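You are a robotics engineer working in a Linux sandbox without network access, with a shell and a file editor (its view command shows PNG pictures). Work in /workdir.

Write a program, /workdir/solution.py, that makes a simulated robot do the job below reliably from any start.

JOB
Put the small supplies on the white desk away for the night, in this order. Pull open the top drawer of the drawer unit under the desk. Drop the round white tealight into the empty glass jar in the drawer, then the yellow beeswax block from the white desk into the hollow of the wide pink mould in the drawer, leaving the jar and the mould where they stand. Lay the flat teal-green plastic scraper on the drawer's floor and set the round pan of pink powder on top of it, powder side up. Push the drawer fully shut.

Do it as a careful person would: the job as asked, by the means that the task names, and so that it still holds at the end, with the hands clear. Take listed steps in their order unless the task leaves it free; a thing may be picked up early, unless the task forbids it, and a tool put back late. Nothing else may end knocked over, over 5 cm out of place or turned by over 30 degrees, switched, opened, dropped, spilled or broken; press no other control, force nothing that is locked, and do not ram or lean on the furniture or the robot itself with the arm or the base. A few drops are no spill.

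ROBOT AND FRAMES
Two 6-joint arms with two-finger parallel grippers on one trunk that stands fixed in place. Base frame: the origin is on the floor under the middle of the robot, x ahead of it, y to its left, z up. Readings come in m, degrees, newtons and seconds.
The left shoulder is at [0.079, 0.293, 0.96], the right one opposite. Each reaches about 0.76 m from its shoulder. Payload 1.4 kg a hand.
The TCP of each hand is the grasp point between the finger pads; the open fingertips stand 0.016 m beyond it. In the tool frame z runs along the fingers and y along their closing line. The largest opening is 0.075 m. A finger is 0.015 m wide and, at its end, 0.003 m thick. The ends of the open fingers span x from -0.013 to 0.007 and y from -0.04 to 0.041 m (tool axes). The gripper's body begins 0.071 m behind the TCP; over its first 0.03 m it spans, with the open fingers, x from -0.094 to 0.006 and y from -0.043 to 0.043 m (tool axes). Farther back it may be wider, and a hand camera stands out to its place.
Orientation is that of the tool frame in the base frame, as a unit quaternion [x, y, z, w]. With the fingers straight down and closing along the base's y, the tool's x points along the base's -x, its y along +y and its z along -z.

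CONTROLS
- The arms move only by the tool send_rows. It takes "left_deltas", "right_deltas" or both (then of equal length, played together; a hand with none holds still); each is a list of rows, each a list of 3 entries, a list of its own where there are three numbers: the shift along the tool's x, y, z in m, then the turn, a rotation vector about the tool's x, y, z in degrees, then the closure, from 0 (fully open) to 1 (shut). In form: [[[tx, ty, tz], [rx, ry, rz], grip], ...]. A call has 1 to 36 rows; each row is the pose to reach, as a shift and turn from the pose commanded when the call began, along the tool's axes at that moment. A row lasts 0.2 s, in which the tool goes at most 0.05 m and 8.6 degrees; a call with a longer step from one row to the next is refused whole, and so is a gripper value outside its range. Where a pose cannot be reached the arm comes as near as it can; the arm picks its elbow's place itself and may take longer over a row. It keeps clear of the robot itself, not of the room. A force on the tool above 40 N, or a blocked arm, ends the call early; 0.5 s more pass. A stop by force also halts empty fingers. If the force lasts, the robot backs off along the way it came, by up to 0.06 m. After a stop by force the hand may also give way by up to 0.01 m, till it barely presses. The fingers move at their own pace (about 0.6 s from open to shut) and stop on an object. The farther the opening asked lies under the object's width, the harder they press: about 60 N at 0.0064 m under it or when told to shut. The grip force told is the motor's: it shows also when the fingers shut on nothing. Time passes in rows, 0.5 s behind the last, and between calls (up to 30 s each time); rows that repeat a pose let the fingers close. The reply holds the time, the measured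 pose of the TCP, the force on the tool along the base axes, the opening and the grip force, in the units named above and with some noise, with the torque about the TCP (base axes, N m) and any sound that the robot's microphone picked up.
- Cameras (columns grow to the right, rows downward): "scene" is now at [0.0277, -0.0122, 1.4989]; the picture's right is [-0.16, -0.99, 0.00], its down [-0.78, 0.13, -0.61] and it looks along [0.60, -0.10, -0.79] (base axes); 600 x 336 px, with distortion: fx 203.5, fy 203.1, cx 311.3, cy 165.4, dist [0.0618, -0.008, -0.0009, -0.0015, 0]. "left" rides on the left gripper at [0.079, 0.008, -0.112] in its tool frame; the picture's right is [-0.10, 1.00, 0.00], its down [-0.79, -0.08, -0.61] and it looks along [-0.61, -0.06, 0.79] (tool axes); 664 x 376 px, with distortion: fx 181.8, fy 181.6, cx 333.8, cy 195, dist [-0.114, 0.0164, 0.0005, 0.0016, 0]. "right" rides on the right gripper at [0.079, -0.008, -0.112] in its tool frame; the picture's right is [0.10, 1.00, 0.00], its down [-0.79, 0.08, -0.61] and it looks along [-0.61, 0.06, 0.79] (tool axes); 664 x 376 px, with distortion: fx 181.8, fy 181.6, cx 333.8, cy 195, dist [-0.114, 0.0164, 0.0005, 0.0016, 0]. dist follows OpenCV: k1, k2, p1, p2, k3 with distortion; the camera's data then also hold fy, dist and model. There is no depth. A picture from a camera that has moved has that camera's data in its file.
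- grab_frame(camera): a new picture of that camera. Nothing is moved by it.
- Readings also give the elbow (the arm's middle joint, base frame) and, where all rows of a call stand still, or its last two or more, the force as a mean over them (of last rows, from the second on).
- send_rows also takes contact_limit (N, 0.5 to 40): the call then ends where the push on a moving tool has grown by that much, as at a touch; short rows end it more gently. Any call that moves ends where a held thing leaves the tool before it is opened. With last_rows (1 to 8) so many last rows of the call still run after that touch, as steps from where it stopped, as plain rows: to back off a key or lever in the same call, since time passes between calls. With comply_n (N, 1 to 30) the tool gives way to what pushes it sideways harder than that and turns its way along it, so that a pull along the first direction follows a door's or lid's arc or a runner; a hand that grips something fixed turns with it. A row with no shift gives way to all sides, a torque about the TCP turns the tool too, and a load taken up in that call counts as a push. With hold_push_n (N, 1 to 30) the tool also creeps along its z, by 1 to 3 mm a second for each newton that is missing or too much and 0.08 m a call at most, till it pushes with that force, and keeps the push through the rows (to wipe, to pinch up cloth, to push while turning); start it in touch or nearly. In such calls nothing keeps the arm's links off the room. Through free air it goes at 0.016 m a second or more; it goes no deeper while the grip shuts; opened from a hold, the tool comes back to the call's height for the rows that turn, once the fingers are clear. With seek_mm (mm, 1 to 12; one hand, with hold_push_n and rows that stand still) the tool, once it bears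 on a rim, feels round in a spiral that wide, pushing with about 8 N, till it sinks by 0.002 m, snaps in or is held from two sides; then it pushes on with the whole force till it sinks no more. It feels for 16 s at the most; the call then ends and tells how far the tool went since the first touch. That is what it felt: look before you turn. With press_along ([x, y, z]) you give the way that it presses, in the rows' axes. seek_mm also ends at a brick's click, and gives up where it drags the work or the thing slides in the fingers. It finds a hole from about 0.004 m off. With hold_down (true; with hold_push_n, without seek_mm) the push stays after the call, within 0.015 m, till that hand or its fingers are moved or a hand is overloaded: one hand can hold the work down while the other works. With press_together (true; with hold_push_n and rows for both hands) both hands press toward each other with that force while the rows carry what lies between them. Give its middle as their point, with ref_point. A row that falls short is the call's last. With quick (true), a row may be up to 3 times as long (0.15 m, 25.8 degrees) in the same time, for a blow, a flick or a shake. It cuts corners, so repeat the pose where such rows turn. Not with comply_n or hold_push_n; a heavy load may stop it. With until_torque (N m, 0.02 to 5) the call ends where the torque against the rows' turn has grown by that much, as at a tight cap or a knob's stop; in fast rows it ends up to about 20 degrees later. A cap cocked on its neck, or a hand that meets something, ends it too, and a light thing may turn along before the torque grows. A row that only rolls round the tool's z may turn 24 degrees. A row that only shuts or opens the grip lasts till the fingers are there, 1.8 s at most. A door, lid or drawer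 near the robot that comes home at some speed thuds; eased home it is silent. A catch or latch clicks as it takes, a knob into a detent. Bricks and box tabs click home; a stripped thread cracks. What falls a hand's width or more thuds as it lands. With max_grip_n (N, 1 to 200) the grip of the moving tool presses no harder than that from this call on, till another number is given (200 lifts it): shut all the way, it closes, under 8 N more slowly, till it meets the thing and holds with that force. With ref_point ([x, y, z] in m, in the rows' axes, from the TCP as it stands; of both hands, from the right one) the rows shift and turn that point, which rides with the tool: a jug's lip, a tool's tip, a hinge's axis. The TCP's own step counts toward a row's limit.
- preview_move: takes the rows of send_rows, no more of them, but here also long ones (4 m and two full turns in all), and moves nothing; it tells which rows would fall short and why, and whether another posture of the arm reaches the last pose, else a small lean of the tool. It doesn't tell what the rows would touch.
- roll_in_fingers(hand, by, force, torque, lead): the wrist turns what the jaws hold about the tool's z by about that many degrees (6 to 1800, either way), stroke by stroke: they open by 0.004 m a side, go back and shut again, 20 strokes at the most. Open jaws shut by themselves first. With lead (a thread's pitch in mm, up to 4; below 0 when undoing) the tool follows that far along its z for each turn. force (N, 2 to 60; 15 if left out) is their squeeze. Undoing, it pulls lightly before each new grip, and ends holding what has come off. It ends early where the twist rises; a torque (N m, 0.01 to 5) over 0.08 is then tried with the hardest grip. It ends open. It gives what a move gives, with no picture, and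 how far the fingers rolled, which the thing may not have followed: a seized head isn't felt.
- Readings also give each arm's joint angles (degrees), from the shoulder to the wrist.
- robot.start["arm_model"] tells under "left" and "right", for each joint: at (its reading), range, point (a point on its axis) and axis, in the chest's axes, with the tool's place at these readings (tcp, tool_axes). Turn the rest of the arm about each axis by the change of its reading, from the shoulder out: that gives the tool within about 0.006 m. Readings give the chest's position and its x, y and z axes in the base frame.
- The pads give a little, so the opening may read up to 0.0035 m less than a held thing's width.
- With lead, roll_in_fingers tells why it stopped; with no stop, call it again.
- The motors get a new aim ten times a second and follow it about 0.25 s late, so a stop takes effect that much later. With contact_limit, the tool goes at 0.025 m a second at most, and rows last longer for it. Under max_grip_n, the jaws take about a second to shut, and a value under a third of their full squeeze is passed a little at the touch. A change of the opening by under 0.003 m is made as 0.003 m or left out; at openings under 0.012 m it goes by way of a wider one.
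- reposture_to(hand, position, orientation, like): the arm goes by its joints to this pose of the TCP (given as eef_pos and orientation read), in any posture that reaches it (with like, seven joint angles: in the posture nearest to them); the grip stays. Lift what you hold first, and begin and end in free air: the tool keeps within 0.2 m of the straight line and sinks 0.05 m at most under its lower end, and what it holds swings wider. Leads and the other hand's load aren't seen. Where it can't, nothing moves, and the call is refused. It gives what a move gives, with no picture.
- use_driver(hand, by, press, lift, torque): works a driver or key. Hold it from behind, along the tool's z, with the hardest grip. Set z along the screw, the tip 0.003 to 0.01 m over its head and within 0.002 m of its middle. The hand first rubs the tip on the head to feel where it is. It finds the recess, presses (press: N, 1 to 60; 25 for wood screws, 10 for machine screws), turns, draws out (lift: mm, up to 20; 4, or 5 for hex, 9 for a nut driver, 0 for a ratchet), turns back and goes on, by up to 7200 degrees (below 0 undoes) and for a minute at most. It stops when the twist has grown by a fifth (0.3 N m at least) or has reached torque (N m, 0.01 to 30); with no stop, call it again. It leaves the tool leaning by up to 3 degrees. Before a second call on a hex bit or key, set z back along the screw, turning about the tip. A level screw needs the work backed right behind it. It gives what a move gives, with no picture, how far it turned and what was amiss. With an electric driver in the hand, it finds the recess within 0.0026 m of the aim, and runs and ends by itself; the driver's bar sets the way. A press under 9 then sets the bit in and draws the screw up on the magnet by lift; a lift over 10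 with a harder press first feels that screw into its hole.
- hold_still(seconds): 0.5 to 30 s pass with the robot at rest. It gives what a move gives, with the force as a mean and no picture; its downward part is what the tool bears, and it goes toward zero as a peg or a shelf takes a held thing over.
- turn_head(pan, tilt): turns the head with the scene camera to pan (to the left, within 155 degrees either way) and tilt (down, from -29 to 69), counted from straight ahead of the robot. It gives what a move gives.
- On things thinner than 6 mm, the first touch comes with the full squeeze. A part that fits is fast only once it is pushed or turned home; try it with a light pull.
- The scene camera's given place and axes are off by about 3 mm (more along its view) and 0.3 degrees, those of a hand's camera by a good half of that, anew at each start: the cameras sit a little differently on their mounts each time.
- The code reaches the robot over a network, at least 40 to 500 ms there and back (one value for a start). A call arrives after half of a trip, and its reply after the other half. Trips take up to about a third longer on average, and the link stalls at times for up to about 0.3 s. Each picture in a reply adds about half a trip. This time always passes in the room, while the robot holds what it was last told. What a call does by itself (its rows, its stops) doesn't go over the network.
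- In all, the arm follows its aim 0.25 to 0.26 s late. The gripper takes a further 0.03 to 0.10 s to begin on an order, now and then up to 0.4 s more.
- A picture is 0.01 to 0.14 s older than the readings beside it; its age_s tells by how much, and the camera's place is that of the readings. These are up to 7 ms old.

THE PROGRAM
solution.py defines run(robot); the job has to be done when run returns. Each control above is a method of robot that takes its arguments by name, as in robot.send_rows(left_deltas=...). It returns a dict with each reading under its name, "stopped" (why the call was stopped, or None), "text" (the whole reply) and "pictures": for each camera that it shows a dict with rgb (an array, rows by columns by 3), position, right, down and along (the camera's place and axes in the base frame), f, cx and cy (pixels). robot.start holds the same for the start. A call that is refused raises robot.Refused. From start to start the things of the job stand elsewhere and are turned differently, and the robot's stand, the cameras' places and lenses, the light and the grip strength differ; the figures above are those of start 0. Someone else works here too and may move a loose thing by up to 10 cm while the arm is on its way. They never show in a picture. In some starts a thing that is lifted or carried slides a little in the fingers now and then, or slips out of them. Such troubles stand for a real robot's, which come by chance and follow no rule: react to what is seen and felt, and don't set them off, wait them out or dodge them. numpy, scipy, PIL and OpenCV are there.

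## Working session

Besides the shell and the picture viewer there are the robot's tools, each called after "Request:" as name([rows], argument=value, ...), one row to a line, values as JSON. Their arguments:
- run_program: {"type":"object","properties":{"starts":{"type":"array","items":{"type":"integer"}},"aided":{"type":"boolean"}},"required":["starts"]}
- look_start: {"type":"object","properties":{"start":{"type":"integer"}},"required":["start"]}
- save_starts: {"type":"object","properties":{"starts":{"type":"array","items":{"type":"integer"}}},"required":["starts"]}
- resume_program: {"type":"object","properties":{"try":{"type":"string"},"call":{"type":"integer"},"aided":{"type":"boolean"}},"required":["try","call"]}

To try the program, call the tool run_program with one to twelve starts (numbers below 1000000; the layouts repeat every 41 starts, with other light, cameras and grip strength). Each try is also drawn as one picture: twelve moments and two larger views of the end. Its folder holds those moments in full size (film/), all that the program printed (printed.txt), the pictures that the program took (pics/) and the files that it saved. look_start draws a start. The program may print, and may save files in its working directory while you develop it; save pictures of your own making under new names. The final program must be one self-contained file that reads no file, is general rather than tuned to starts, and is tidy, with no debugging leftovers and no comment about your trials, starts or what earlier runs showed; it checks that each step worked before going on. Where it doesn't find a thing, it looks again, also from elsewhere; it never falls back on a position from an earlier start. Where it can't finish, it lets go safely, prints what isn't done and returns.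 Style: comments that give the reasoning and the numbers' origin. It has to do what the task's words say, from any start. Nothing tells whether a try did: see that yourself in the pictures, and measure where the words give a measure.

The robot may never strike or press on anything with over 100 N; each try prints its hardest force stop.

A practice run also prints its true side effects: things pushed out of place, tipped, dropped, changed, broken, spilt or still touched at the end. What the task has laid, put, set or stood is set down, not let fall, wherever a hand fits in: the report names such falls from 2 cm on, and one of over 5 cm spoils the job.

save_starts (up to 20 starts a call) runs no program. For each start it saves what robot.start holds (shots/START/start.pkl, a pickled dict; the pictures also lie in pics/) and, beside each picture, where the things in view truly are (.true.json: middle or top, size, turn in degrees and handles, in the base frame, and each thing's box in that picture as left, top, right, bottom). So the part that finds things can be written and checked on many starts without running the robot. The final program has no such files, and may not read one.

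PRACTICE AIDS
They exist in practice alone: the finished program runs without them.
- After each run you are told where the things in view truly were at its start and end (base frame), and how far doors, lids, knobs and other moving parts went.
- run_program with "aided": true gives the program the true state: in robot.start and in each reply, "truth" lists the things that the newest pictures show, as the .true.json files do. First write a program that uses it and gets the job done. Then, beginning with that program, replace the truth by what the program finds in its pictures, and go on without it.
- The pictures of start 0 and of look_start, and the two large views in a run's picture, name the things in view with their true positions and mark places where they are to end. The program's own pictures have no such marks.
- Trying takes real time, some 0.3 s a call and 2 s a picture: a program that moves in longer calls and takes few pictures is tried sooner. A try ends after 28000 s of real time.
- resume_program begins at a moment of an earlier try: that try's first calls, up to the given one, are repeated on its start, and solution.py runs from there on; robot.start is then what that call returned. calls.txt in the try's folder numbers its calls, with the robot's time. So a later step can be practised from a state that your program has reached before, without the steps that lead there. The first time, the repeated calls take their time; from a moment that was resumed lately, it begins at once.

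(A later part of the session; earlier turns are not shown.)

Request:
run_program(starts=[742820,313160,464459,310207,294007,617533,389341,28914,559175,747623], aided=true)

```text
start 742820: the program ran to its end; ended at 413 s after 224 calls; force stops 0; side effects: none; picture: runs/028_start742820/film.png
truly, at the start (base frame, m): top drawer unit drawer middle [0.53, 0.558, 0.554], slid to 0.0 (shut 0.0, open 0.535); tealight middle [0.483, 0.364, 0.758], turned -126.0 degrees; yellow beeswax block middle [0.649, 0.337, 0.758], turned 47.0 degrees; green plastic wax scraper middle [0.503, 0.469, 0.753], turned 51.0 degrees; pan of pink mica middle [0.332, 0.361, 0.756], turned -61.0 degrees; fan button middle [0.109, 0.754, 0.779], slid to -0.0 (shut 0.0, open 0.002); blue hand fan middle [0.103, 0.775, 0.768], turned 16.0 degrees; warming plate cord middle [0.39, 0.649, 0.757]; fan rotor middle [0.089, 0.823, 0.768], turned to 0.0 degrees (shut 0.0, open 360.0); warming plate middle [-0.113, 0.738, 0.804], turned 2.0 degrees; wick case lid middle [0.355, 0.918, 0.785], turned to -0.0 degrees (shut 0.0, open 125.0); cream wick case middle [0.357, 0.915, 0.765], turned -13.0 degrees; wax chunk middle [0.177, 0.983, 0.797], turned 63.0 degrees; dial middle [0.54, 0.75, 0.798], turned to 0.0 degrees (shut 0.0, open 355.0); scale lamp key middle [0.283, 0.982, 0.782], slid to -0.0 (shut 0.0, open 0.002); kitchen timer middle [0.54, 0.75, 0.767], turned 0.0 degrees
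truly, at the end (base frame, m): top drawer unit drawer middle [0.53, 0.558, 0.554], slid to 0.0 (shut 0.0, open 0.535); warming plate middle [-0.113, 0.738, 0.804], turned 2.0 degrees; warming plate cord middle [0.39, 0.649, 0.757]
truly, parts that move: top drawer unit drawer slides from 0 (shut) to 535 (open) mm: 0 at the start, 0 to 535 on the way, 0 at the end; fan button slides from 0 (shut) to 2 (open) mm: -0 at the start, -0 to -0 on the way, -0 at the end; fan rotor turns from 0 (shut) to 360 (open) degrees: 0 at the start, 0 to 0 on the way, 0 at the end; wick case lid turns from 0 (shut) to 125 (open) degrees: -0 at the start, -0 to -0 on the way, -0 at the end; dial turns from 0 (shut) to 355 (open) degrees: 0 at the start, 0 to 0 on the way, 0 at the end; scale lamp key slides from 0 (shut) to 2 (open) mm: -0 at the start, -0 to -0 on the way, -0 at the end; middle drawer unit drawer slides from 0 (shut) to 535 (open) mm: 0 at the start, 0 to 0 on the way, 0 at the end; back wick peg jaw turns from 0 (shut) to 14 (open) degrees: -0 at the start, -0 to -0 on the way, -0 at the end

start 313160: the program ran to its end; ended at 467 s after 244 calls; force stops 0; side effects: none; picture: runs/028_start313160/film.png
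truly, at the start (base frame, m): top drawer unit drawer middle [0.769, 0.303, 0.554], slid to 0.0 (shut 0.0, open 0.535); tealight middle [0.553, 0.334, 0.758], turned 86.0 degrees; yellow beeswax block middle [0.616, 0.269, 0.758], turned 139.0 degrees; green plastic wax scraper middle [0.776, 0.323, 0.753], turned -46.0 degrees; pan of pink mica middle [0.46, 0.369, 0.756], turned -154.0 degrees
truly, at the end (base frame, m): top drawer unit drawer middle [0.769, 0.303, 0.554], slid to 0.0002 (shut 0.0, open 0.535)
truly, parts that move: top drawer unit drawer slides from 0 (shut) to 535 (open) mm: 0 at the start, 0 to 535 on the way, 0.2 at the end; middle drawer unit drawer slides from 0 (shut) to 535 (open) mm: 0 at the start, 0 to 0 on the way, 0 at the end; back wick peg jaw turns from 0 (shut) to 14 (open) degrees: -0 at the start, -0 to -0 on the way, -0 at the end; middle wick peg jaw turns from 0 (shut) to 14 (open) degrees: -0 at the start, -0 to -0 on the way, -0 at the end; front wick peg jaw turns from 0 (shut) to 14 (open) degrees: -0 at the start, -0 to -0 on the way, -0 at the end; dial turns from 0 (shut) to 355 (open) degrees: 0 at the start, 0 to 0 on the way, 0 at the end; wick case lid turns from 0 (shut) to 125 (open) degrees: -0 at the start, -0 to -0 on the way, -0 at the end

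start 464459: the program ran to its end; ended at 497 s after 257 calls; force stops 1, the hardest at 40 N; side effects: none; picture: runs/028_start464459/film.png
truly, at the start (base frame, m): top drawer unit drawer middle [0.43, 0.508, 0.554], slid to 0.0 (shut 0.0, open 0.535); tealight middle [0.367, 0.367, 0.758], turned -106.0 degrees; yellow beeswax block middle [0.5, 0.353, 0.758], turned 64.0 degrees; green plastic wax scraper middle [0.186, 0.462, 0.753], turned 137.0 degrees; pan of pink mica middle [0.235, 0.374, 0.756], turned 20.0 degrees; warming plate cord middle [0.29, 0.599, 0.757]; red glue tape roller middle [0.457, 0.46, 0.758], turned 0.0 degrees; dial middle [0.44, 0.7, 0.798], turned to 0.0 degrees (shut 0.0, open 355.0); kitchen timer middle [0.44, 0.7, 0.767], turned 0.0 degrees
truly, at the end (base frame, m): top drawer unit drawer middle [0.43, 0.507, 0.554], slid to 0.0009 (shut 0.0, open 0.535); tealight middle [0.492, 0.671, 0.553], turned -121.0 degrees; spare candle jar middle [0.492, 0.671, 0.571], turned -94.0 degrees; yellow beeswax block middle [0.381, 0.589, 0.56], turned -31.0 degrees; flat pink lotus mould middle [0.38, 0.586, 0.555], turned 177.0 degrees; green plastic wax scraper middle [0.467, 0.474, 0.541], turned -15.0 degrees; pan of pink mica middle [0.466, 0.47, 0.55], turned -102.0 degrees; blue hand fan middle [0.003, 0.725, 0.768], turned 16.0 degrees; fan rotor middle [-0.011, 0.773, 0.768], turned to 0.0 degrees (shut 0.0, open 360.0); warming plate cord middle [0.29, 0.599, 0.757]; warming plate middle [-0.213, 0.688, 0.804], turned 2.0 degrees
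truly, parts that move: top drawer unit drawer slides from 0 (shut) to 535 (open) mm: 0 at the start, 0 to 535 on the way, 0.9 at the end; dial turns from 0 (shut) to 355 (open) degrees: 0 at the start, 0 to 0 on the way, 0 at the end; fan rotor turns from 0 (shut) to 360 (open) degrees: 0 at the start, 0 to 0 on the way, 0 at the end; middle drawer unit drawer slides from 0 (shut) to 535 (open) mm: 0 at the start, 0 to 0 on the way, 0 at the end; back wick peg jaw turns from 0 (shut) to 14 (open) degrees: -0 at the start, -0 to -0 on the way, -0 at the end; middle wick peg jaw turns from 0 (shut) to 14 (open) degrees: -0 at the start, -0 to -0 on the way, -0 at the end; front wick peg jaw turns from 0 (shut) to 14 (open) degrees: -0 at the start, -0 to -0 on the way, -0 at the end; wick case lid turns from 0 (shut) to 125 (open) degrees: -0 at the start, -0 to -0 on the way, -0 at the end

start 310207: the program ran to its end; ended at 598 s after 314 calls; force stops 0; side effects: none; picture: runs/028_start310207/film.png
truly, at the start (base frame, m): top drawer unit drawer middle [0.84, 0.232, 0.554], slid to 0.0 (shut 0.0, open 0.535); tealight middle [0.562, 0.321, 0.758], turned -30.0 degrees; yellow beeswax block middle [0.635, 0.087, 0.758], turned -100.0 degrees; green plastic wax scraper middle [0.658, 0.245, 0.753], turned -137.0 degrees; pan of pink mica middle [0.48, 0.24, 0.756], turned 4.0 degrees
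truly, at the end (base frame, m): top drawer unit drawer middle [0.84, 0.232, 0.554], slid to 0.0 (shut 0.0, open 0.535)
truly, parts that move: top drawer unit drawer slides from 0 (shut) to 535 (open) mm: 0 at the start, 0 to 535 on the way, 0 at the end; middle drawer unit drawer slides from 0 (shut) to 535 (open) mm: 0 at the start, 0 to 0 on the way, 0 at the end; back wick peg jaw turns from 0 (shut) to 14 (open) degrees: -0 at the start, -0 to -0 on the way, -0 at the end; middle wick peg jaw turns from 0 (shut) to 14 (open) degrees: -0 at the start, -0 to -0 on the way, -0 at the end; front wick peg jaw turns from 0 (shut) to 14 (open) degrees: -0 at the start, -0 to -0 on the way, -0 at the end; dial turns from 0 (shut) to 355 (open) degrees: 0 at the start, 0 to 0 on the way, 0 at the end; fan button slides from 0 (shut) to 2 (open) mm: -0 at the start, -0 to -0 on the way, -0 at the end; fan rotor turns from 0 (shut) to 360 (open) degrees: 0 at the start, 0 to 0 on the way, 0 at the end

start 294007: the program ran to its end; ended at 470 s after 236 calls; force stops 0; side effects: none; picture: runs/028_start294007/film.png
truly, at the start (base frame, m): top drawer unit drawer middle [0.48, 0.508, 0.554], slid to 0.0 (shut 0.0, open 0.535); tealight middle [0.244, 0.272, 0.758], turned 107.0 degrees; yellow beeswax block middle [0.451, 0.38, 0.758], turned 95.0 degrees; green plastic wax scraper middle [0.213, 0.455, 0.753], turned 60.0 degrees; pan of pink mica middle [0.207, 0.366, 0.756], turned 92.0 degrees; red glue tape roller middle [0.469, 0.46, 0.758], turned 0.0 degrees; warming plate cord middle [0.34, 0.599, 0.757]; dial middle [0.49, 0.7, 0.798], turned to 0.0 degrees (shut 0.0, open 355.0); kitchen timer middle [0.49, 0.7, 0.767],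 turned 0.0 degrees; warming plate plug middle [0.658, 0.674, 0.807], turned 0.0 degrees
truly, at the end (base frame, m): top drawer unit drawer middle [0.48, 0.508, 0.554], slid to 0.0 (shut 0.0, open 0.535); blue hand fan middle [0.053, 0.725, 0.768], turned 16.0 degrees; fan rotor middle [0.039, 0.773, 0.768], turned to 0.0 degrees (shut 0.0, open 360.0); warming plate middle [-0.163, 0.688, 0.804], turned 2.0 degrees; warming plate cord middle [0.34, 0.599, 0.757]
truly, parts that move: top drawer unit drawer slides from 0 (shut) to 535 (open) mm: 0 at the start, 0 to 535 on the way, 0 at the end; dial turns from 0 (shut) to 355 (open) degrees: 0 at the start, 0 to 0 on the way, 0 at the end; fan rotor turns from 0 (shut) to 360 (open) degrees: 0 at the start, 0 to 0 on the way, 0 at the end; middle drawer unit drawer slides from 0 (shut) to 535 (open) mm: 0 at the start, 0 to 0 on the way, 0 at the end; back wick peg jaw turns from 0 (shut) to 14 (open) degrees: -0 at the start, -0 to -0 on the way, -0 at the end; middle wick peg jaw turns from 0 (shut) to 14 (open) degrees: -0 at the start, -0 to -0 on the way, -0 at the end; front wick peg jaw turns from 0 (shut) to 14 (open) degrees: -0 at the start, -0 to -0 on the way, -0 at the end; wick case lid turns from 0 (shut) to 125 (open) degrees: -0 at the start, -0 to -0 on the way, -0 at the end

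start 617533: the program ran to its end; ended at 503 s after 240 calls; force stops 0; side effects: none; picture: runs/028_start617533/film.png
truly, at the start (base frame, m): top drawer unit drawer middle [0.84, 0.232, 0.554], slid to 0.0 (shut 0.0, open 0.535); tealight middle [0.513, 0.227, 0.758], turned 143.0 degrees; yellow beeswax block middle [0.561, 0.188, 0.758], turned 58.0 degrees; green plastic wax scraper middle [0.586, 0.279, 0.753], turned 136.0 degrees; pan of pink mica middle [0.542, 0.394, 0.756], turned 109.0 degrees
truly, at the end (base frame, m): top drawer unit drawer middle [0.839, 0.231, 0.554], slid to 0.0009 (shut 0.0, open 0.535)
truly, parts that move: top drawer unit drawer slides from 0 (shut) to 535 (open) mm: 0 at the start, 0 to 535 on the way, 0.9 at the end; middle drawer unit drawer slides from 0 (shut) to 535 (open) mm: 0 at the start, 0 to 0 on the way, 0 at the end; back wick peg jaw turns from 0 (shut) to 14 (open) degrees: -0 at the start, -0 to -0 on the way, -0 at the end; middle wick peg jaw turns from 0 (shut) to 14 (open) degrees: -0 at the start, -0 to -0 on the way, -0 at the end; front wick peg jaw turns from 0 (shut) to 14 (open) degrees: -0 at the start, -0 to -0 on the way, -0 at the end; dial turns from 0 (shut) to 355 (open) degrees: 0 at the start, 0 to 0 on the way, 0 at the end; fan rotor turns from 0 (shut) to 360 (open) degrees: 0 at the start, 0 to 0 on the way, 0 at the end

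start 389341: the program ran to its end; ended at 468 s after 232 calls; force stops 0; side effects: none; picture: runs/028_start389341/film.png
truly, at the start (base frame, m): top drawer unit drawer middle [0.48, 0.608, 0.554], slid to 0.0 (shut 0.0, open 0.535); tealight middle [0.464, 0.506, 0.758], turned 47.0 degrees; yellow beeswax block middle [0.433, 0.412, 0.758], turned -14.0 degrees; green plastic wax scraper middle [0.573, 0.526, 0.753], turned -23.0 degrees; pan of pink mica middle [0.292, 0.6, 0.756], turned -105.0 degrees; warming plate cord middle [0.34, 0.699, 0.757]; fan button middle [0.059, 0.804, 0.779], slid to -0.0 (shut 0.0, open 0.002); blue hand fan middle [0.053, 0.825, 0.768], turned 16.0 degrees; fan rotor middle [0.039, 0.873, 0.768], turned to 0.0 degrees (shut 0.0, open 360.0); warming plate middle [-0.163, 0.788, 0.804], turned 2.0 degrees
truly, at the end (base frame, m): top drawer unit drawer middle [0.48, 0.608, 0.554], slid to 0.0002 (shut 0.0, open 0.535); blue hand fan middle [0.053, 0.825, 0.768], turned 16.0 degrees; warming plate middle [-0.163, 0.788, 0.804], turned 2.0 degrees; warming plate cord middle [0.34, 0.699, 0.757]
truly, parts that move: top drawer unit drawer slides from 0 (shut) to 535 (open) mm: 0 at the start, 0 to 535 on the way, 0.2 at the end; fan button slides from 0 (shut) to 2 (open) mm: -0 at the start, -0 to -0 on the way, -0 at the end; fan rotor turns from 0 (shut) to 360 (open) degrees: 0 at the start, 0 to 0 on the way, 0 at the end; middle drawer unit drawer slides from 0 (shut) to 535 (open) mm: 0 at the start, 0 to 0 on the way, 0 at the end; back wick peg jaw turns from 0 (shut) to 14 (open) degrees: -0 at the start, -0 to -0 on the way, -0 at the end; middle wick peg jaw turns from 0 (shut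) to 14 (open) degrees: -0 at the start, -0 to -0 on the way, -0 at the end; front wick peg jaw turns from 0 (shut) to 14 (open) degrees: -0 at the start, -0 to -0 on the way, -0 at the end; dial turns from 0 (shut) to 355 (open) degrees: 0 at the start, 0 to 0 on the way, 0 at the end

start 28914: the program ran to its end; ended at 434 s after 233 calls; force stops 0; side effects: none; picture: runs/028_start28914/film.png
truly, at the start (base frame, m): top drawer unit drawer middle [0.38, 0.608, 0.554], slid to 0.0 (shut 0.0, open 0.535); tealight middle [0.418, 0.443, 0.758], turned 172.0 degrees; yellow beeswax block middle [0.361, 0.455, 0.758], turned -91.0 degrees; green plastic wax scraper middle [0.395, 0.594, 0.753], turned -70.0 degrees; pan of pink mica middle [0.288, 0.49, 0.756], turned 17.0 degrees; warming plate cord middle [0.24, 0.699, 0.757]; red glue tape roller middle [0.495, 0.62, 0.758], turned 0.0 degrees; dial middle [0.39, 0.8, 0.798], turned to 0.0 degrees (shut 0.0, open 355.0); kitchen timer middle [0.39, 0.8, 0.767], turned 0.0 degrees
truly, at the end (base frame, m): top drawer unit drawer middle [0.38, 0.608, 0.554], slid to 0.0 (shut 0.0, open 0.535); warming plate cord middle [0.24, 0.699, 0.757]; blue hand fan middle [-0.047, 0.825, 0.768], turned 16.0 degrees; fan rotor middle [-0.061, 0.873, 0.768], turned to 0.0 degrees (shut 0.0, open 360.0)
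truly, parts that move: top drawer unit drawer slides from 0 (shut) to 535 (open) mm: 0 at the start, 0 to 535 on the way, 0 at the end; dial turns from 0 (shut) to 355 (open) degrees: 0 at the start, 0 to 0 on the way, 0 at the end; fan rotor turns from 0 (shut) to 360 (open) degrees: 0 at the start, 0 to 0 on the way, 0 at the end; middle drawer unit drawer slides from 0 (shut) to 535 (open) mm: 0 at the start, 0 to 0 on the way, 0 at the end; back wick peg jaw turns from 0 (shut) to 14 (open) degrees: -0 at the start, -0 to -0 on the way, -0 at the end; middle wick peg jaw turns from 0 (shut) to 14 (open) degrees: -0 at the start, -0 to -0 on the way, -0 at the end; front wick peg jaw turns from 0 (shut) to 14 (open) degrees: -0 at the start, -0 to -0 on the way, -0 at the end; wick case lid turns from 0 (shut) to 125 (open) degrees: -0 at the start, -0 to -0 on the way, -0 at the end

start 559175: the program ran to its end; ended at 550 s after 301 calls; force stops 0; side effects: none; picture: runs/028_start559175/film.png
truly, at the start (base frame, m): top drawer unit drawer middle [0.84, 0.161, 0.554], slid to 0.0 (shut 0.0, open 0.535); tealight middle [0.528, 0.325, 0.758], turned -79.0 degrees; yellow beeswax block middle [0.693, 0.027, 0.758], turned 127.0 degrees; green plastic wax scraper middle [0.699, 0.315, 0.753], turned 84.0 degrees; pan of pink mica middle [0.494, 0.149, 0.756], turned -134.0 degrees
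truly, at the end (base frame, m): top drawer unit drawer middle [0.84, 0.161, 0.554], slid to 0.0008 (shut 0.0, open 0.535); small weighing cup middle [-0.148, 0.665, 0.773], turned -45.0 degrees; tub of wax pellets middle [-0.269, 0.622, 0.785], turned 15.0 degrees
truly, parts that move: top drawer unit drawer slides from 0 (shut) to 535 (open) mm: 0 at the start, 0 to 535 on the way, 0.8 at the end; middle drawer unit drawer slides from 0 (shut) to 535 (open) mm: 0 at the start, 0 to 0 on the way, 0 at the end; front wick peg jaw turns from 0 (shut) to 14 (open) degrees: -0 at the start, -0 to -0 on the way, -0 at the end; back wick peg jaw turns from 0 (shut) to 14 (open) degrees: -0 at the start, -0 to -0 on the way, -0 at the end; middle wick peg jaw turns from 0 (shut) to 14 (open) degrees: -0 at the start, -0 to -0 on the way, -0 at the end; fan rotor turns from 0 (shut) to 360 (open) degrees: 0 at the start, 0 to 0 on the way, 0 at the end; dial turns from 0 (shut) to 355 (open) degrees: 0 at the start, 0 to 0 on the way, 0 at the end; wick case lid turns from 0 (shut) to 125 (open) degrees: -0 at the start, -0 to -0 on the way, -0 at the end

start 747623: the program ran to its end; ended at 441 s after 226 calls; force stops 0; side effects: none; picture: runs/028_start747623/film.png
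truly, at the start (base frame, m): top drawer unit drawer middle [0.48, 0.608, 0.554], slid to 0.0 (shut 0.0, open 0.535); tealight middle [0.58, 0.542, 0.758], turned -175.0 degrees; yellow beeswax block middle [0.592, 0.43, 0.758], turned -25.0 degrees; green plastic wax scraper middle [0.412, 0.632, 0.753], turned 7.0 degrees; pan of pink mica middle [0.265, 0.558, 0.756], turned -78.0 degrees; warming plate cord middle [0.34, 0.699, 0.757]
truly, at the end (base frame, m): top drawer unit drawer middle [0.48, 0.608, 0.554], slid to 0.0003 (shut 0.0, open 0.535); blue hand fan middle [0.053, 0.825, 0.768], turned 16.0 degrees; warming plate middle [-0.163, 0.788, 0.804], turned 2.0 degrees; warming plate cord middle [0.34, 0.699, 0.757]
truly, parts that move: top drawer unit drawer slides from 0 (shut) to 535 (open) mm: 0 at the start, 0 to 535 on the way, 0.3 at the end; fan rotor turns from 0 (shut) to 360 (open) degrees: 0 at the start, 0 to 0 on the way, 0 at the end; middle drawer unit drawer slides from 0 (shut) to 535 (open) mm: 0 at the start, 0 to 0 on the way, 0 at the end; back wick peg jaw turns from 0 (shut) to 14 (open) degrees: -0 at the start, -0 to -0 on the way, -0 at the end; middle wick peg jaw turns from 0 (shut) to 14 (open) degrees: -0 at the start, -0 to -0 on the way, -0 at the end; front wick peg jaw turns from 0 (shut) to 14 (open) degrees: -0 at the start, -0 to -0 on the way, -0 at the end; dial turns from 0 (shut) to 355 (open) degrees: 0 at the start, 0 to 0 on the way, 0 at the end; wick case lid turns from 0 (shut) to 125 (open) degrees: -0 at the start, -0 to -0 on the way, -0 at the end
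```

```bash
cd /workdir && python3 dev/judge.py 028; for d in runs/028_*; do echo $d $(cat $d/printed.txt | head -3 | cut -c1-200); done; cat dev/judge.py
```

```text
028_start28914 hd-90 t0 tea 2 z0.544 t0|blk 1 z0.552 t0|scr z0.537|pan 1 z0.544 t0 |mv j0 m0 r0 |dr 0.0000 F19 moves 4 drags 0 slips 0 J [-0.48  0.09] M [-0.4  -0.06] 
028_start294007 hd-90 t0 tea 3 z0.544 t0|blk 1 z0.552 t0|scr z0.537|pan 2 z0.544 t0 |mv j0 m0 r0 |dr 0.0000 F14 moves 4 drags 1 slips 0 J [-0.27  0.09] M [-0.46 -0.02] 
028_start310207 hd-135 t0 tea 6 z0.544 t0|blk 4 z0.552 t0|scr z0.537|pan 0 z0.544 t0 |mv j1 m0 r0 |dr 0.0000 F24 moves 7 drags 0 slips 0 J [-0.25  0.08] M [-0.44 -0.05] 
028_start313160 hd-135 t465 tea 4 z0.544 t0|blk 3 z0.552 t0|scr z0.537|pan 1 z0.544 t0 |mv j0 m1 r0 |dr 0.0002 F27 moves 4 drags 1 slips 0 J [-0.5   0.03] M [-0.35  0.06] 
028_start389341 hd-90 t0 tea 3 z0.544 t0|blk 3 z0.552 t0|scr z0.537|pan 3 z0.544 t0 |mv j0 m0 r0 |dr 0.0002 F18 moves 5 drags 0 slips 0 J [-0.37  0.1 ] M [-0.5  -0.03] 
028_start464459 hd-90 t496 tea 0 z0.544 t0|blk 3 z0.552 t0|scr z0.537|pan 4 z0.544 t0 |mv j0 m0 r0 |dr 0.0009 F17 moves 4 drags 2 slips 0 J [-0.44  0.06] M [-0.36 -0.05] 
028_start559175 hd-135 t547 tea 6 z0.544 t0|blk 5 z0.552 t0|scr z0.537|pan 1 z0.544 t0 |mv j1 m1 r1 |dr 0.0008 F24 moves 5 drags 1 slips 0 J [-0.27  0.12] M [-0.44 -0.04] 
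028_start617533 hd-135 t0 tea 1 z0.544 t0|blk 3 z0.552 t0|scr z0.537|pan 2 z0.544 t0 |mv j1 m0 r1 |dr 0.0009 F27 moves 4 drags 0 slips 0 J [-0.26  0.03] M [-0.44  0.  ] 
028_start742820 hd-90 t0 tea 1 z0.544 t0|blk 3 z0.552 t0|scr z0.537|pan 1 z0.544 t0 |mv j0 m0 r0 |dr 0.0000 F19 moves 5 drags 0 slips 0 J [-0.4   0.09] M [-0.31 -0.06] 
028_start747623 hd-90 t0 tea 3 z0.544 t0|blk 3 z0.552 t0|scr z0.537|pan 1 z0.544 t0 |mv j0 m0 r0 |dr 0.0003 F18 moves 5 drags 0 slips 0 J [-0.43  0.1 ] M [-0.45 -0.09] 
runs/028_start28914
runs/028_start294007
runs/028_start310207
runs/028_start313160
runs/028_start389341
runs/028_start464459
runs/028_start559175
runs/028_start617533
runs/028_start742820
runs/028_start747623
# python3 dev/judge.py 012 [-v]: outcome of aided runs from the logged truth
exec(open('/workdir/dev/sim.py').read())
import os,re
for f in sorted(glob.glob(f'/workdir/runs/{sys.argv[1]}*/log.pkl'),key=lambda f:int(f.split('start')[1].split('/')[0])):
    run=os.path.dirname(f);L=pickle.load(open(f,'rb'));T={};first={};last={};jumps=[];prev={}
    for i,(n,k,r) in enumerate(L):
        tr={t['name']:t for t in r.get('truth') or []}
        if 'top drawer unit drawer' in tr: D=tr['top drawer unit drawer']
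        if not tr: continue
        try: D
        except NameError: continue
        w=World();fill(w,{'top drawer unit drawer':D})
        for t in r.get('truth') or []:
            if t['name'] not in NAMES: continue
            p=w.local(np.array(t['centre']))
            if p[1]<-.9: continue
            if p[2]<.64:
                if 'top drawer unit drawer' not in tr: continue
                p=p-[D['now'],0,0]
            nm=NAMES[t['name']];last[nm]=(p,t['tilt'],t['foot_top_z'][0],t['yaw']);first.setdefault(nm,last[nm])
    tr=open(run+'/trace.txt').read();g=lambda n:last.get(n,(np.full(3,9.),0,0,0))
    d=lambda a,b:1000*np.linalg.norm((g(a)[0]-g(b)[0])[:2])
    F=max([np.linalg.norm(r[h+'_force']) for n,k,r in L for h in SIDE if h+'_force' in r])
    print(os.path.basename(run),'hd%d'%round(np.degrees(w.heading)),'t%d'%L[-2][2].get('time_s',0),
      'tea %.0f z%.3f t%.0f|blk %.0f z%.3f t%.0f|scr z%.3f|pan %.0f z%.3f t%.0f'%(d('tealight','jar'),g('tealight')[2],g('tealight')[1],d('block','mould'),g('block')[2],g('block')[1],g('scraper')[2],d('pan','scraper'),g('pan')[2],g('pan')[1]),
      '|mv',*['%s%.0f'%(n[0],1000*np.linalg.norm((first[n][0]-last[n][0])[:2])) for n in('jar','mould','roller') if n in first],'|dr %.4f F%.0f'%(D['now'],F),
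      'moves',len(re.findall('^move',tr,re.M)),'drags',len(re.findall('^drag',tr,re.M)),'slips',tr.count('SLIPPED'),
      'J',np.round(first['jar'][0][:2],2) if 'jar' in first else '','M',np.round(first['mould'][0][:2],2) if 'mould' in first else '',open(run+'/printed.txt').read()[:70].strip())
    del D
```

Request:
run_program(starts=[134391,249792,398271,162463,447009,672873,567122,682150,255079,407616], aided=true)

```text
start 134391: the program ran to its end; ended at 383 s after 213 calls; force stops 0; side effects: none; picture: runs/029_start134391/film.png
truly, at the start (base frame, m): top drawer unit drawer middle [0.48, 0.408, 0.554], slid to 0.0 (shut 0.0, open 0.535); tealight middle [0.363, 0.293, 0.758], turned 32.0 degrees; yellow beeswax block middle [0.668, 0.181, 0.758], turned 149.0 degrees; green plastic wax scraper middle [0.459, 0.349, 0.753], turned -154.0 degrees; pan of pink mica middle [0.236, 0.231, 0.756], turned 85.0 degrees; warming plate cord middle [0.34, 0.499, 0.757]; red glue tape roller middle [0.595, 0.319, 0.758], turned 0.0 degrees; dial middle [0.49, 0.6, 0.798], turned to 0.0 degrees (shut 0.0, open 355.0); kitchen timer middle [0.49, 0.6, 0.767], turned 0.0 degrees
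truly, at the end (base frame, m): top drawer unit drawer middle [0.48, 0.407, 0.554], slid to 0.0005 (shut 0.0, open 0.535); tealight middle [0.52, 0.382, 0.553], turned -72.0 degrees; spare candle jar middle [0.525, 0.381, 0.571], turned -82.0 degrees; yellow beeswax block middle [0.51, 0.562, 0.56], turned 150.0 degrees; flat pink lotus mould middle [0.507, 0.564, 0.555], turned 158.0 degrees; green plastic wax scraper middle [0.387, 0.46, 0.541], turned 149.0 degrees; pan of pink mica middle [0.391, 0.461, 0.55], turned -171.0 degrees; blue hand fan middle [0.053, 0.625, 0.768], turned 16.0 degrees; fan rotor middle [0.039, 0.673, 0.768], turned to 0.0 degrees (shut 0.0, open 360.0); warming plate middle [-0.163, 0.588, 0.804], turned 2.0 degrees; warming plate cord middle [0.34, 0.499, 0.757]; wick case lid middle [0.305, 0.768, 0.785], turned to -0.0 degrees (shut 0.0, open 125.0); cream wick case middle [0.307, 0.765, 0.765], turned -13.0 degrees
truly, parts that move: top drawer unit drawer slides from 0 (shut) to 535 (open) mm: 0 at the start, 0 to 535 on the way, 0.5 at the end; dial turns from 0 (shut) to 355 (open) degrees: 0 at the start, 0 to 0 on the way, 0 at the end; wick case lid turns from 0 (shut) to 125 (open) degrees: -0 at the start, -0 to -0 on the way, -0 at the end; scale lamp key slides from 0 (shut) to 2 (open) mm: -0 at the start, -0 to -0 on the way, -0 at the end; fan rotor turns from 0 (shut) to 360 (open) degrees: 0 at the start, 0 to 0 on the way, 0 at the end; middle drawer unit drawer slides from 0 (shut) to 535 (open) mm: 0 at the start, 0 to 0 on the way, 0 at the end; back wick peg jaw turns from 0 (shut) to 14 (open) degrees: -0 at the start, -0 to -0 on the way, -0 at the end; middle wick peg jaw turns from 0 (shut) to 14 (open)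 degrees: -0 at the start, -0 to -0 on the way, -0 at the end

start 249792: the program ran to its end; ended at 450 s after 227 calls; force stops 0; side effects: none; picture: runs/029_start249792/film.png
truly, at the start (base frame, m): top drawer unit drawer middle [0.52, -0.508, 0.554], slid to 0.0 (shut 0.0, open 0.535); tealight middle [0.608, -0.425, 0.758], turned -71.0 degrees; yellow beeswax block middle [0.515, -0.33, 0.758], turned -105.0 degrees; green plastic wax scraper middle [0.544, -0.53, 0.753], turned 103.0 degrees; pan of pink mica middle [0.733, -0.353, 0.756], turned -154.0 degrees; warming plate plug middle [0.342, -0.674, 0.807], turned -180.0 degrees; red glue tape roller middle [0.405, -0.533, 0.758], turned 180.0 degrees; dial middle [0.51, -0.7, 0.798], turned to 0.0 degrees (shut 0.0, open 355.0); kitchen timer middle [0.51, -0.7, 0.767], turned -180.0 degrees
truly, at the end (base frame, m): top drawer unit drawer middle [0.52, -0.508, 0.554], slid to 0.0 (shut 0.0, open 0.535); warming plate plug middle [0.342, -0.674, 0.807], turned -180.0 degrees; red glue tape roller middle [0.405, -0.533, 0.758], turned 180.0 degrees
truly, parts that move: top drawer unit drawer slides from 0 (shut) to 535 (open) mm: 0 at the start, 0 to 535 on the way, 0 at the end; dial turns from 0 (shut) to 355 (open) degrees: 0 at the start, 0 to 0 on the way, 0 at the end; middle drawer unit drawer slides from 0 (shut) to 535 (open) mm: 0 at the start, 0 to 0 on the way, 0 at the end; back wick peg jaw turns from 0 (shut) to 14 (open) degrees: -0 at the start, -0 to -0 on the way, -0 at the end; middle wick peg jaw turns from 0 (shut) to 14 (open) degrees: -0 at the start, -0 to -0 on the way, -0 at the end; front wick peg jaw turns from 0 (shut) to 14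 (open) degrees: -0 at the start, -0 to -0 on the way, -0 at the end; wick case lid turns from 0 (shut) to 125 (open) degrees: -0 at the start, -0 to -0 on the way, -0 at the end

start 398271: the program ran to its end; ended at 467 s after 224 calls; force stops 0; side effects: none; picture: runs/029_start398271/film.png
truly, at the start (base frame, m): top drawer unit drawer middle [0.48, 0.508, 0.554], slid to 0.0 (shut 0.0, open 0.535); tealight middle [0.215, 0.266, 0.758], turned -155.0 degrees; yellow beeswax block middle [0.467, 0.373, 0.758], turned -161.0 degrees; green plastic wax scraper middle [0.337, 0.476, 0.753], turned 148.0 degrees; pan of pink mica middle [0.211, 0.445, 0.756], turned -171.0 degrees; red glue tape roller middle [0.48, 0.46, 0.758], turned 0.0 degrees; warming plate cord middle [0.34, 0.599, 0.757]; dial middle [0.49, 0.7, 0.798], turned to 0.0 degrees (shut 0.0, open 355.0); kitchen timer middle [0.49, 0.7, 0.767], turned 0.0 degrees
truly, at the end (base frame, m): top drawer unit drawer middle [0.48, 0.508, 0.554], slid to 0.0 (shut 0.0, open 0.535); blue hand fan middle [0.053, 0.725, 0.768], turned 16.0 degrees; warming plate middle [-0.163, 0.688, 0.804], turned 2.0 degrees; warming plate cord middle [0.34, 0.599, 0.757]
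truly, parts that move: top drawer unit drawer slides from 0 (shut) to 535 (open) mm: 0 at the start, 0 to 535 on the way, 0 at the end; dial turns from 0 (shut) to 355 (open) degrees: 0 at the start, 0 to 0 on the way, 0 at the end; fan rotor turns from 0 (shut) to 360 (open) degrees: 0 at the start, 0 to 0 on the way, 0 at the end; middle drawer unit drawer slides from 0 (shut) to 535 (open) mm: 0 at the start, 0 to 0 on the way, 0 at the end; front wick peg jaw turns from 0 (shut) to 14 (open) degrees: -0 at the start, -0 to -0 on the way, -0 at the end; middle wick peg jaw turns from 0 (shut) to 14 (open) degrees: -0 at the start, -0 to -0 on the way, -0 at the end; back wick peg jaw turns from 0 (shut) to 14 (open) degrees: -0 at the start, -0 to -0 on the way, -0 at the end; wick case lid turns from 0 (shut) to 125 (open) degrees: -0 at the start, -0 to -0 on the way, -0 at the end

start 162463: the program ran to its end; ended at 634 s after 337 calls; force stops 5, the hardest at 114 N; side effects: none; picture: runs/029_start162463/film.png
truly, at the start (base frame, m): top drawer unit drawer middle [0.84, 0.232, 0.554], slid to 0.0 (shut 0.0, open 0.535); tealight middle [0.665, 0.037, 0.758], turned 52.0 degrees; yellow beeswax block middle [0.74, -0.007, 0.758], turned 137.0 degrees; green plastic wax scraper middle [0.766, 0.254, 0.753], turned -63.0 degrees; pan of pink mica middle [0.652, 0.247, 0.756], turned -41.0 degrees
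truly, at the end (base frame, m): top drawer unit drawer middle [0.839, 0.231, 0.554], slid to 0.0011 (shut 0.0, open 0.535); small weighing cup middle [-0.148, 0.735, 0.773], turned -45.0 degrees; tub of wax pellets middle [-0.269, 0.693, 0.785], turned 15.0 degrees
truly, parts that move: top drawer unit drawer slides from 0 (shut) to 535 (open) mm: 0 at the start, 0 to 535 on the way, 1.1 at the end; middle drawer unit drawer slides from 0 (shut) to 535 (open) mm: 0 at the start, 0 to 0 on the way, 0 at the end; back wick peg jaw turns from 0 (shut) to 14 (open) degrees: -0 at the start, -0 to -0 on the way, -0 at the end; middle wick peg jaw turns from 0 (shut) to 14 (open) degrees: -0 at the start, -0 to -0 on the way, -0 at the end; front wick peg jaw turns from 0 (shut) to 14 (open) degrees: -0 at the start, -0 to -0 on the way, -0 at the end; dial turns from 0 (shut) to 355 (open) degrees: 0 at the start, 0 to 0 on the way, 0 at the end; wick case lid turns from 0 (shut) to 125 (open) degrees: -0 at the start, -0 to -0 on the way, -0 at the end; fan rotor turns from 0 (shut) to 360 (open) degrees: 0 at the start, 0 to 0 on the way, 0 at the end
Stopped because the drawer's handle slipped out of the fingers. Not done: push the drawer shut.

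start 447009: the program ran to its end; ended at 424 s after 225 calls; force stops 0; side effects: none; picture: runs/029_start447009/film.png
truly, at the start (base frame, m): top drawer unit drawer middle [0.84, 0.303, 0.554], slid to 0.0 (shut 0.0, open 0.535); tealight middle [0.611, 0.309, 0.758], turned 61.0 degrees; yellow beeswax block middle [0.65, 0.169, 0.758], turned -45.0 degrees; green plastic wax scraper middle [0.662, 0.513, 0.753], turned -149.0 degrees; pan of pink mica middle [0.521, 0.405, 0.756], turned -131.0 degrees
truly, at the end (base frame, m): top drawer unit drawer middle [0.84, 0.303, 0.554], slid to 0.0 (shut 0.0, open 0.535)
truly, parts that move: top drawer unit drawer slides from 0 (shut) to 535 (open) mm: 0 at the start, 0 to 535 on the way, 0 at the end; middle drawer unit drawer slides from 0 (shut) to 535 (open) mm: 0 at the start, 0 to 0 on the way, 0 at the end; back wick peg jaw turns from 0 (shut) to 14 (open) degrees: -0 at the start, -0 to -0 on the way, -0 at the end; middle wick peg jaw turns from 0 (shut) to 14 (open) degrees: -0 at the start, -0 to -0 on the way, -0 at the end; front wick peg jaw turns from 0 (shut) to 14 (open) degrees: -0 at the start, -0 to -0 on the way, -0 at the end; dial turns from 0 (shut) to 355 (open) degrees: 0 at the start, 0 to 0 on the way, 0 at the end; fan rotor turns from 0 (shut) to 360 (open) degrees: 0 at the start, 0 to 0 on the way, 0 at the end; wick case lid turns from 0 (shut) to 125 (open) degrees: -0 at the start, -0 to -0 on the way, -0 at the end

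start 672873: the program ran to its end; ended at 519 s after 273 calls; force stops 0; side effects: none; picture: runs/029_start672873/film.png
truly, at the start (base frame, m): top drawer unit drawer middle [0.798, -0.204, 0.554], slid to 0.0 (shut 0.0, open 0.535); tealight middle [0.733, 0.04, 0.758], turned 121.0 degrees; yellow beeswax block middle [0.572, -0.238, 0.758], turned 162.0 degrees; green plastic wax scraper middle [0.732, -0.114, 0.753], turned 177.0 degrees; pan of pink mica middle [0.651, -0.041, 0.756], turned 54.0 degrees
truly, at the end (base frame, m): top drawer unit drawer middle [0.798, -0.203, 0.554], slid to 0.0001 (shut 0.0, open 0.535)
truly, parts that move: top drawer unit drawer slides from 0 (shut) to 535 (open) mm: 0 at the start, 0 to 535 on the way, 0.1 at the end; middle drawer unit drawer slides from 0 (shut) to 535 (open) mm: 0 at the start, 0 to 0 on the way, 0 at the end; back wick peg jaw turns from 0 (shut) to 14 (open) degrees: -0 at the start, -0 to -0 on the way, -0 at the end; middle wick peg jaw turns from 0 (shut) to 14 (open) degrees: -0 at the start, -0 to -0 on the way, -0 at the end; front wick peg jaw turns from 0 (shut) to 14 (open) degrees: -0 at the start, -0 to -0 on the way, -0 at the end; dial turns from 0 (shut) to 355 (open) degrees: 0 at the start, 0 to 0 on the way, 0 at the end

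start 567122: the program ran to its end; ended at 569 s after 273 calls; force stops 1, the hardest at 40 N; side effects: none; picture: runs/029_start567122/film.png
truly, at the start (base frame, m): top drawer unit drawer middle [0.84, 0.232, 0.554], slid to 0.0 (shut 0.0, open 0.535); tealight middle [0.508, 0.248, 0.758], turned 117.0 degrees; yellow beeswax block middle [0.633, 0.086, 0.758], turned 57.0 degrees; green plastic wax scraper middle [0.666, 0.299, 0.753], turned -8.0 degrees; pan of pink mica middle [0.607, 0.398, 0.756], turned 94.0 degrees
truly, at the end (base frame, m): top drawer unit drawer middle [0.84, 0.232, 0.554], slid to 0.0 (shut 0.0, open 0.535)
truly, parts that move: top drawer unit drawer slides from 0 (shut) to 535 (open) mm: 0 at the start, 0 to 535 on the way, 0 at the end; middle drawer unit drawer slides from 0 (shut) to 535 (open) mm: 0 at the start, 0 to 0 on the way, 0 at the end; back wick peg jaw turns from 0 (shut) to 14 (open) degrees: -0 at the start, -0 to -0 on the way, -0 at the end; middle wick peg jaw turns from 0 (shut) to 14 (open) degrees: -0 at the start, -0 to -0 on the way, -0 at the end; front wick peg jaw turns from 0 (shut) to 14 (open) degrees: -0 at the start, -0 to -0 on the way, -0 at the end; dial turns from 0 (shut) to 355 (open) degrees: 0 at the start, 0 to 0 on the way, 0 at the end; fan button slides from 0 (shut) to 2 (open) mm: -0 at the start, -0 to -0 on the way, -0 at the end; fan rotor turns from 0 (shut) to 360 (open) degrees: 0 at the start, 0 to 0 on the way, 0 at the end

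start 682150: the program ran to its end; ended at 357 s after 205 calls; force stops 0; side effects: none; picture: runs/029_start682150/film.png
truly, at the start (base frame, m): top drawer unit drawer middle [0.43, 0.508, 0.554], slid to 0.0 (shut 0.0, open 0.535); tealight middle [0.409, 0.276, 0.758], turned -33.0 degrees; yellow beeswax block middle [0.565, 0.396, 0.758], turned -145.0 degrees; green plastic wax scraper middle [0.368, 0.369, 0.753], turned -6.0 degrees; pan of pink mica middle [0.323, 0.448, 0.756], turned -109.0 degrees; warming plate cord middle [0.29, 0.599, 0.757]
truly, at the end (base frame, m): top drawer unit drawer middle [0.43, 0.507, 0.554], slid to 0.0007 (shut 0.0, open 0.535); tealight middle [0.531, 0.475, 0.553], turned -63.0 degrees; spare candle jar middle [0.53, 0.476, 0.571], turned -75.0 degrees; yellow beeswax block middle [0.384, 0.646, 0.56], turned -180.0 degrees; flat pink lotus mould middle [0.381, 0.647, 0.555], turned -59.0 degrees; green plastic wax scraper middle [0.392, 0.511, 0.541], turned -45.0 degrees; pan of pink mica middle [0.391, 0.512, 0.55], turned 177.0 degrees; blue hand fan middle [0.003, 0.725, 0.768], turned 16.0 degrees; fan rotor middle [-0.011, 0.773, 0.768], turned to 0.0 degrees (shut 0.0, open 360.0); warming plate middle [-0.213, 0.688, 0.804], turned 2.0 degrees; warming plate cord middle [0.29, 0.599, 0.757]
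truly, parts that move: top drawer unit drawer slides from 0 (shut) to 535 (open) mm: 0 at the start, 0 to 535 on the way, 0.7 at the end; fan rotor turns from 0 (shut) to 360 (open) degrees: 0 at the start, 0 to 0 on the way, 0 at the end; middle drawer unit drawer slides from 0 (shut) to 535 (open) mm: 0 at the start, 0 to 0 on the way, 0 at the end; front wick peg jaw turns from 0 (shut) to 14 (open) degrees: -0 at the start, -0 to -0 on the way, -0 at the end; back wick peg jaw turns from 0 (shut) to 14 (open) degrees: -0 at the start, -0 to -0 on the way, -0 at the end; middle wick peg jaw turns from 0 (shut) to 14 (open) degrees: -0 at the start, -0 to -0 on the way, -0 at the end; dial turns from 0 (shut) to 355 (open) degrees: 0 at the start, 0 to 0 on the way, 0 at the end; wick case lid turns from 0 (shut) to 125 (open) degrees: -0 at the start, -0 to -0 on the way, -0 at the end

start 255079: the program ran to its end; ended at 412 s after 219 calls; force stops 0; side effects: none; picture: runs/029_start255079/film.png
truly, at the start (base frame, m): top drawer unit drawer middle [0.53, 0.658, 0.554], slid to 0.0 (shut 0.0, open 0.535); tealight middle [0.619, 0.513, 0.758], turned 97.0 degrees; yellow beeswax block middle [0.621, 0.396, 0.758], turned -21.0 degrees; green plastic wax scraper middle [0.484, 0.598, 0.753], turned -32.0 degrees; pan of pink mica middle [0.421, 0.404, 0.756], turned -164.0 degrees; fan button middle [0.109, 0.854, 0.779], slid to -0.0 (shut 0.0, open 0.002); warming plate cord middle [0.39, 0.749, 0.757]; blue hand fan middle [0.103, 0.875, 0.768], turned 16.0 degrees
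truly, at the end (base frame, m): top drawer unit drawer middle [0.53, 0.658, 0.554], slid to 0.0003 (shut 0.0, open 0.535); warming plate middle [-0.113, 0.838, 0.804], turned 2.0 degrees
truly, parts that move: top drawer unit drawer slides from 0 (shut) to 535 (open) mm: 0 at the start, 0 to 535 on the way, 0.3 at the end; fan button slides from 0 (shut) to 2 (open) mm: -0 at the start, -0 to -0 on the way, -0 at the end; middle drawer unit drawer slides from 0 (shut) to 535 (open) mm: 0 at the start, 0 to 0 on the way, 0 at the end; back wick peg jaw turns from 0 (shut) to 14 (open) degrees: -0 at the start, -0 to -0 on the way, -0 at the end; middle wick peg jaw turns from 0 (shut) to 14 (open) degrees: -0 at the start, -0 to -0 on the way, -0 at the end; front wick peg jaw turns from 0 (shut) to 14 (open) degrees: -0 at the start, -0 to -0 on the way, -0 at the end; dial turns from 0 (shut) to 355 (open) degrees: 0 at the start, 0 to 0 on the way, 0 at the end; wick case lid turns from 0 (shut) to 125 (open) degrees: -0 at the start, -0 to -0 on the way, -0 at the end

start 407616: the program ran to its end; ended at 449 s after 237 calls; force stops 0; side effects: none; picture: runs/029_start407616/film.png
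truly, at the start (base frame, m): top drawer unit drawer middle [0.53, 0.658, 0.554], slid to 0.0 (shut 0.0, open 0.535); tealight middle [0.38, 0.432, 0.758], turned 166.0 degrees; yellow beeswax block middle [0.571, 0.4, 0.758], turned -6.0 degrees; green plastic wax scraper middle [0.331, 0.633, 0.753], turned 69.0 degrees; pan of pink mica middle [0.269, 0.524, 0.756], turned 159.0 degrees; fan button middle [0.109, 0.854, 0.779], slid to -0.0 (shut 0.0, open 0.002); warming plate cord middle [0.39, 0.749, 0.757]; blue hand fan middle [0.103, 0.875, 0.768], turned 16.0 degrees; warming plate middle [-0.113, 0.838, 0.804], turned 2.0 degrees; fan rotor middle [0.089, 0.923, 0.768], turned to 0.0 degrees (shut 0.0, open 360.0)
truly, at the end (base frame, m): top drawer unit drawer middle [0.53, 0.658, 0.554], slid to 0.0 (shut 0.0, open 0.535); warming plate middle [-0.113, 0.838, 0.804], turned 2.0 degrees
truly, parts that move: top drawer unit drawer slides from 0 (shut) to 535 (open) mm: 0 at the start, 0 to 535 on the way, 0 at the end; fan button slides from 0 (shut) to 2 (open) mm: -0 at the start, -0 to -0 on the way, -0 at the end; fan rotor turns from 0 (shut) to 360 (open) degrees: 0 at the start, 0 to 0 on the way, 0 at the end; middle drawer unit drawer slides from 0 (shut) to 535 (open) mm: 0 at the start, 0 to 0 on the way, 0 at the end; back wick peg jaw turns from 0 (shut) to 14 (open) degrees: -0 at the start, -0 to -0 on the way, -0 at the end; middle wick peg jaw turns from 0 (shut) to 14 (open) degrees: -0 at the start, -0 to -0 on the way, -0 at the end; front wick peg jaw turns from 0 (shut) to 14 (open) degrees: -0 at the start, -0 to -0 on the way, -0 at the end; dial turns from 0 (shut) to 355 (open) degrees: 0 at the start, 0 to 0 on the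 way, 0 at the end
```

```bash
cd /workdir && python3 dev/judge.py 029
```

```text
029_start134391 hd-90 t0 tea 5 z0.544 t0|blk 4 z0.552 t0|scr z0.537|pan 4 z0.544 t0 |mv j0 m0 r1 |dr 0.0005 F18 moves 5 drags 0 slips 0 J [-0.25  0.05] M [-0.43  0.03] 
029_start162463 hd-135 t632 tea 1 z0.544 t0|blk 2 z0.552 t0|scr z0.537|pan 7 z0.544 t0 |mv j12 m8 r0 |dr 0.0011 F30 moves 4 drags 3 slips 0 J [-0.43  0.06] M [-0.46 -0.07] Stopped because the drawer's handle slipped out of the fingers. Not do
029_start249792 hd90 t0 tea 3 z0.544 t0|blk 4 z0.552 t0|scr z0.537|pan 2 z0.544 t0 |mv j0 m0 r0 |dr 0.0000 F16 moves 4 drags 0 slips 0 J [-0.33  0.08] M [-0.45 -0.01] 
029_start255079 hd-90 t409 tea 1 z0.544 t0|blk 3 z0.552 t0|scr z0.537|pan 2 z0.544 t0 |mv j0 m0 r0 |dr 0.0003 F20 moves 4 drags 0 slips 0 J [-0.35  0.  ] M [-0.48 -0.08] 
029_start398271 hd-90 t0 tea 1 z0.544 t0|blk 3 z0.552 t0|scr z0.537|pan 2 z0.544 t0 |mv j0 m0 r0 |dr 0.0000 F13 moves 4 drags 0 slips 0 J [-0.27  0.05] M [-0.32 -0.1 ] 
029_start407616 hd-90 t447 tea 2 z0.544 t0|blk 2 z0.552 t0|scr z0.537|pan 3 z0.544 t0 |mv j0 m0 r0 |dr 0.0000 F16 moves 4 drags 0 slips 0 J [-0.36 -0.05] M [-0.5  -0.05] 
029_start447009 hd-135 t0 tea 3 z0.544 t0|blk 2 z0.552 t0|scr z0.537|pan 3 z0.544 t0 |mv j1 m0 r0 |dr 0.0000 F27 moves 4 drags 0 slips 0 J [-0.32  0.11] M [-0.38 -0.08] 
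029_start567122 hd-135 t566 tea 7 z0.544 t0|blk 2 z0.552 t0|scr z0.537|pan 2 z0.544 t0 |mv j1 m0 r0 |dr 0.0000 F29 moves 4 drags 0 slips 0 J [-0.45  0.1 ] M [-0.42 -0.05] 
029_start672873 hd135 t0 tea 1 z0.544 t0|blk 2 z0.552 t0|scr z0.537|pan 3 z0.544 t0 |mv j0 m1 r0 |dr 0.0001 F23 moves 5 drags 1 slips 0 J [-0.46  0.13] M [-0.47 -0.06] 
029_start682150 hd-90 t355 tea 1 z0.544 t0|blk 3 z0.552 t0|scr z0.537|pan 1 z0.544 t0 |mv j0 m0 r0 |dr 0.0007 F15 moves 4 drags 0 slips 0 J [-0.24  0.1 ] M [-0.42 -0.05] 
```

```bash
cd /workdir && grep -v '^  #' runs/029_start162463/trace.txt | grep -v '^L' | cut -c1-220 | tail -60; grep -n -i 'stop\|force' runs/029_start162463/calls.txt | cut -c1-260 | tail -20
```

```text
desk [0.6473 0.0362 0.    ] -134.97218539713478 ['tealight', 'scraper', 'pan']
slide left [0.6207 0.064  0.569 ] [ 0.834  -0.2491 -0.4924] 0.17833333333333334
held 0.0117 [-0.0011 -0.0011 -0.003 ] [0.0011 0.0006 0.0005]
!! 22 stopped in row 4 (left hand): the force on the tool passed its limit at 40 N (the readings are from after the stop); the commanded pose is now the measured one ['stopped in row 4 (left hand): the force on the tool 
opening 0.014414901072110025 0.014414901072110025 0 0.0117
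drift 0.008248340452759947
slide right [0.6242 0.0414 0.569 ] [ 0.6121  0.6127 -0.5   ] 0.18794326738140665
held 0.0109 [-0.0011 -0.0011 -0.0015] [ 0.0031 -0.0024 -0.0003]
opening 0.17705651616597592 0.17705651616597592 0 0.0109
drift -0.0010117217021684785
slide right [ 0.5232 -0.0875  0.5693] [ 0.5312  0.7774 -0.3368] 0.535
held 0.0107 [-0.0053 -0.0053 -0.003 ] [ 0.0038 -0.003   0.0002]
opening 0.535 0.5183729851475926 2 0.0107
drift 0.001103655663035014
move tealight right [55. 55. 30. 15.] [ 0.6175 -0.0797  0.603 ] True
grip 0.0369 0.038 [ 0.0004  0.0003 -0.0016]
release 0.0369 [ 0.0009  0.0008 -0.0021]
in jar 0.941001
drag block right [ 0.7307 -0.0189  0.7789] [ 0.7092  0.5643 -0.4226] [-0.085   0.1472  0.    ]
borne [ 0.0007 -0.0019  0.0004]
move block left [ 50.      50.     316.6563 330.    ] [0.5464 0.0292 0.569 ] True
grip 0.0291 0.03 [ 0.0007  0.0003 -0.0002]
release 0.0291 [-0.0004  0.0008  0.0005]
in mould 989 1780
drag scraper left [0.7569 0.2659 0.7691] [ 0.7567 -0.4989 -0.4226] [-0.1915  0.1607  0.    ]
borne [-0.0007  0.0001 -0.0037]
drag scraper left [0.6056 0.4019 0.7738] [ 0.5635  0.1072 -0.8192] [-0.25  0.    0.  ]
borne [-0.004  -0.0003 -0.0026]
move scraper left [ 20.      20.     289.0949 345.    ] [ 0.4352 -0.0487  0.537 ] True
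borne [-0.0038  0.0003 -0.004 ]
grip 0.0489 0.05 [-0.002   0.0014 -0.0043]
borne [-0.0033  0.002   0.0026]
release 0.0489 [-0.0033  0.002   0.0026]
move pan left [ 35.  35.   0. 345.] [ 0.4372 -0.0443  0.544 ] True
borne [-0.0013 -0.0008 -0.0006]
grip 0.0486 0.05 [-0.0011 -0.0003 -0.0002]
release 0.0486 [-0.001   0.0003 -0.0009]
on scraper 0.005261804404949985
slide right [ 0.2703 -0.3407  0.5693] [ 0.5312  0.7774 -0.3368] 0.2377777777777778
held 0.0112 [-0.0021 -0.0021  0.0015] [ 0.0031 -0.0047  0.0005]
opening 0.2532308185020943 0.2532308185020943 0 0.0112
drift -0.005148170466042945
slide left [ 0.4415 -0.115   0.5687] [ 0.7254 -0.1833 -0.6634] 0.0
held 0.0117 [-0.     -0.     -0.0015] [ 0.0013  0.0027 -0.0004]
!! 327 stopped in row 3 (left hand): the force on the tool passed its limit at 114 N (the readings are from after the stop); the commanded pose is now the measured one ['stopped in row 3 (left hand): the force on the too
!! 328  ['heard: click']
!! 329 stopped in row 1 (left hand): the force on the tool passed its limit at 40 N (the readings are from after the stop); the commanded pose is now the measured one ['stopped in row 1 (left hand): the force on the tool
!! 331 stopped in row 6 (left hand): the force on the tool passed its limit at 40 N (the readings are from after the stop); the commanded pose is now the measured one ['stopped in row 6 (left hand): the force on the tool
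!! 333 stopped in row 5 (left hand): the force on the tool passed its limit at 40 N (the readings are from after the stop); the commanded pose is now the measured one ['stopped in row 5 (left hand): the force on the tool
```

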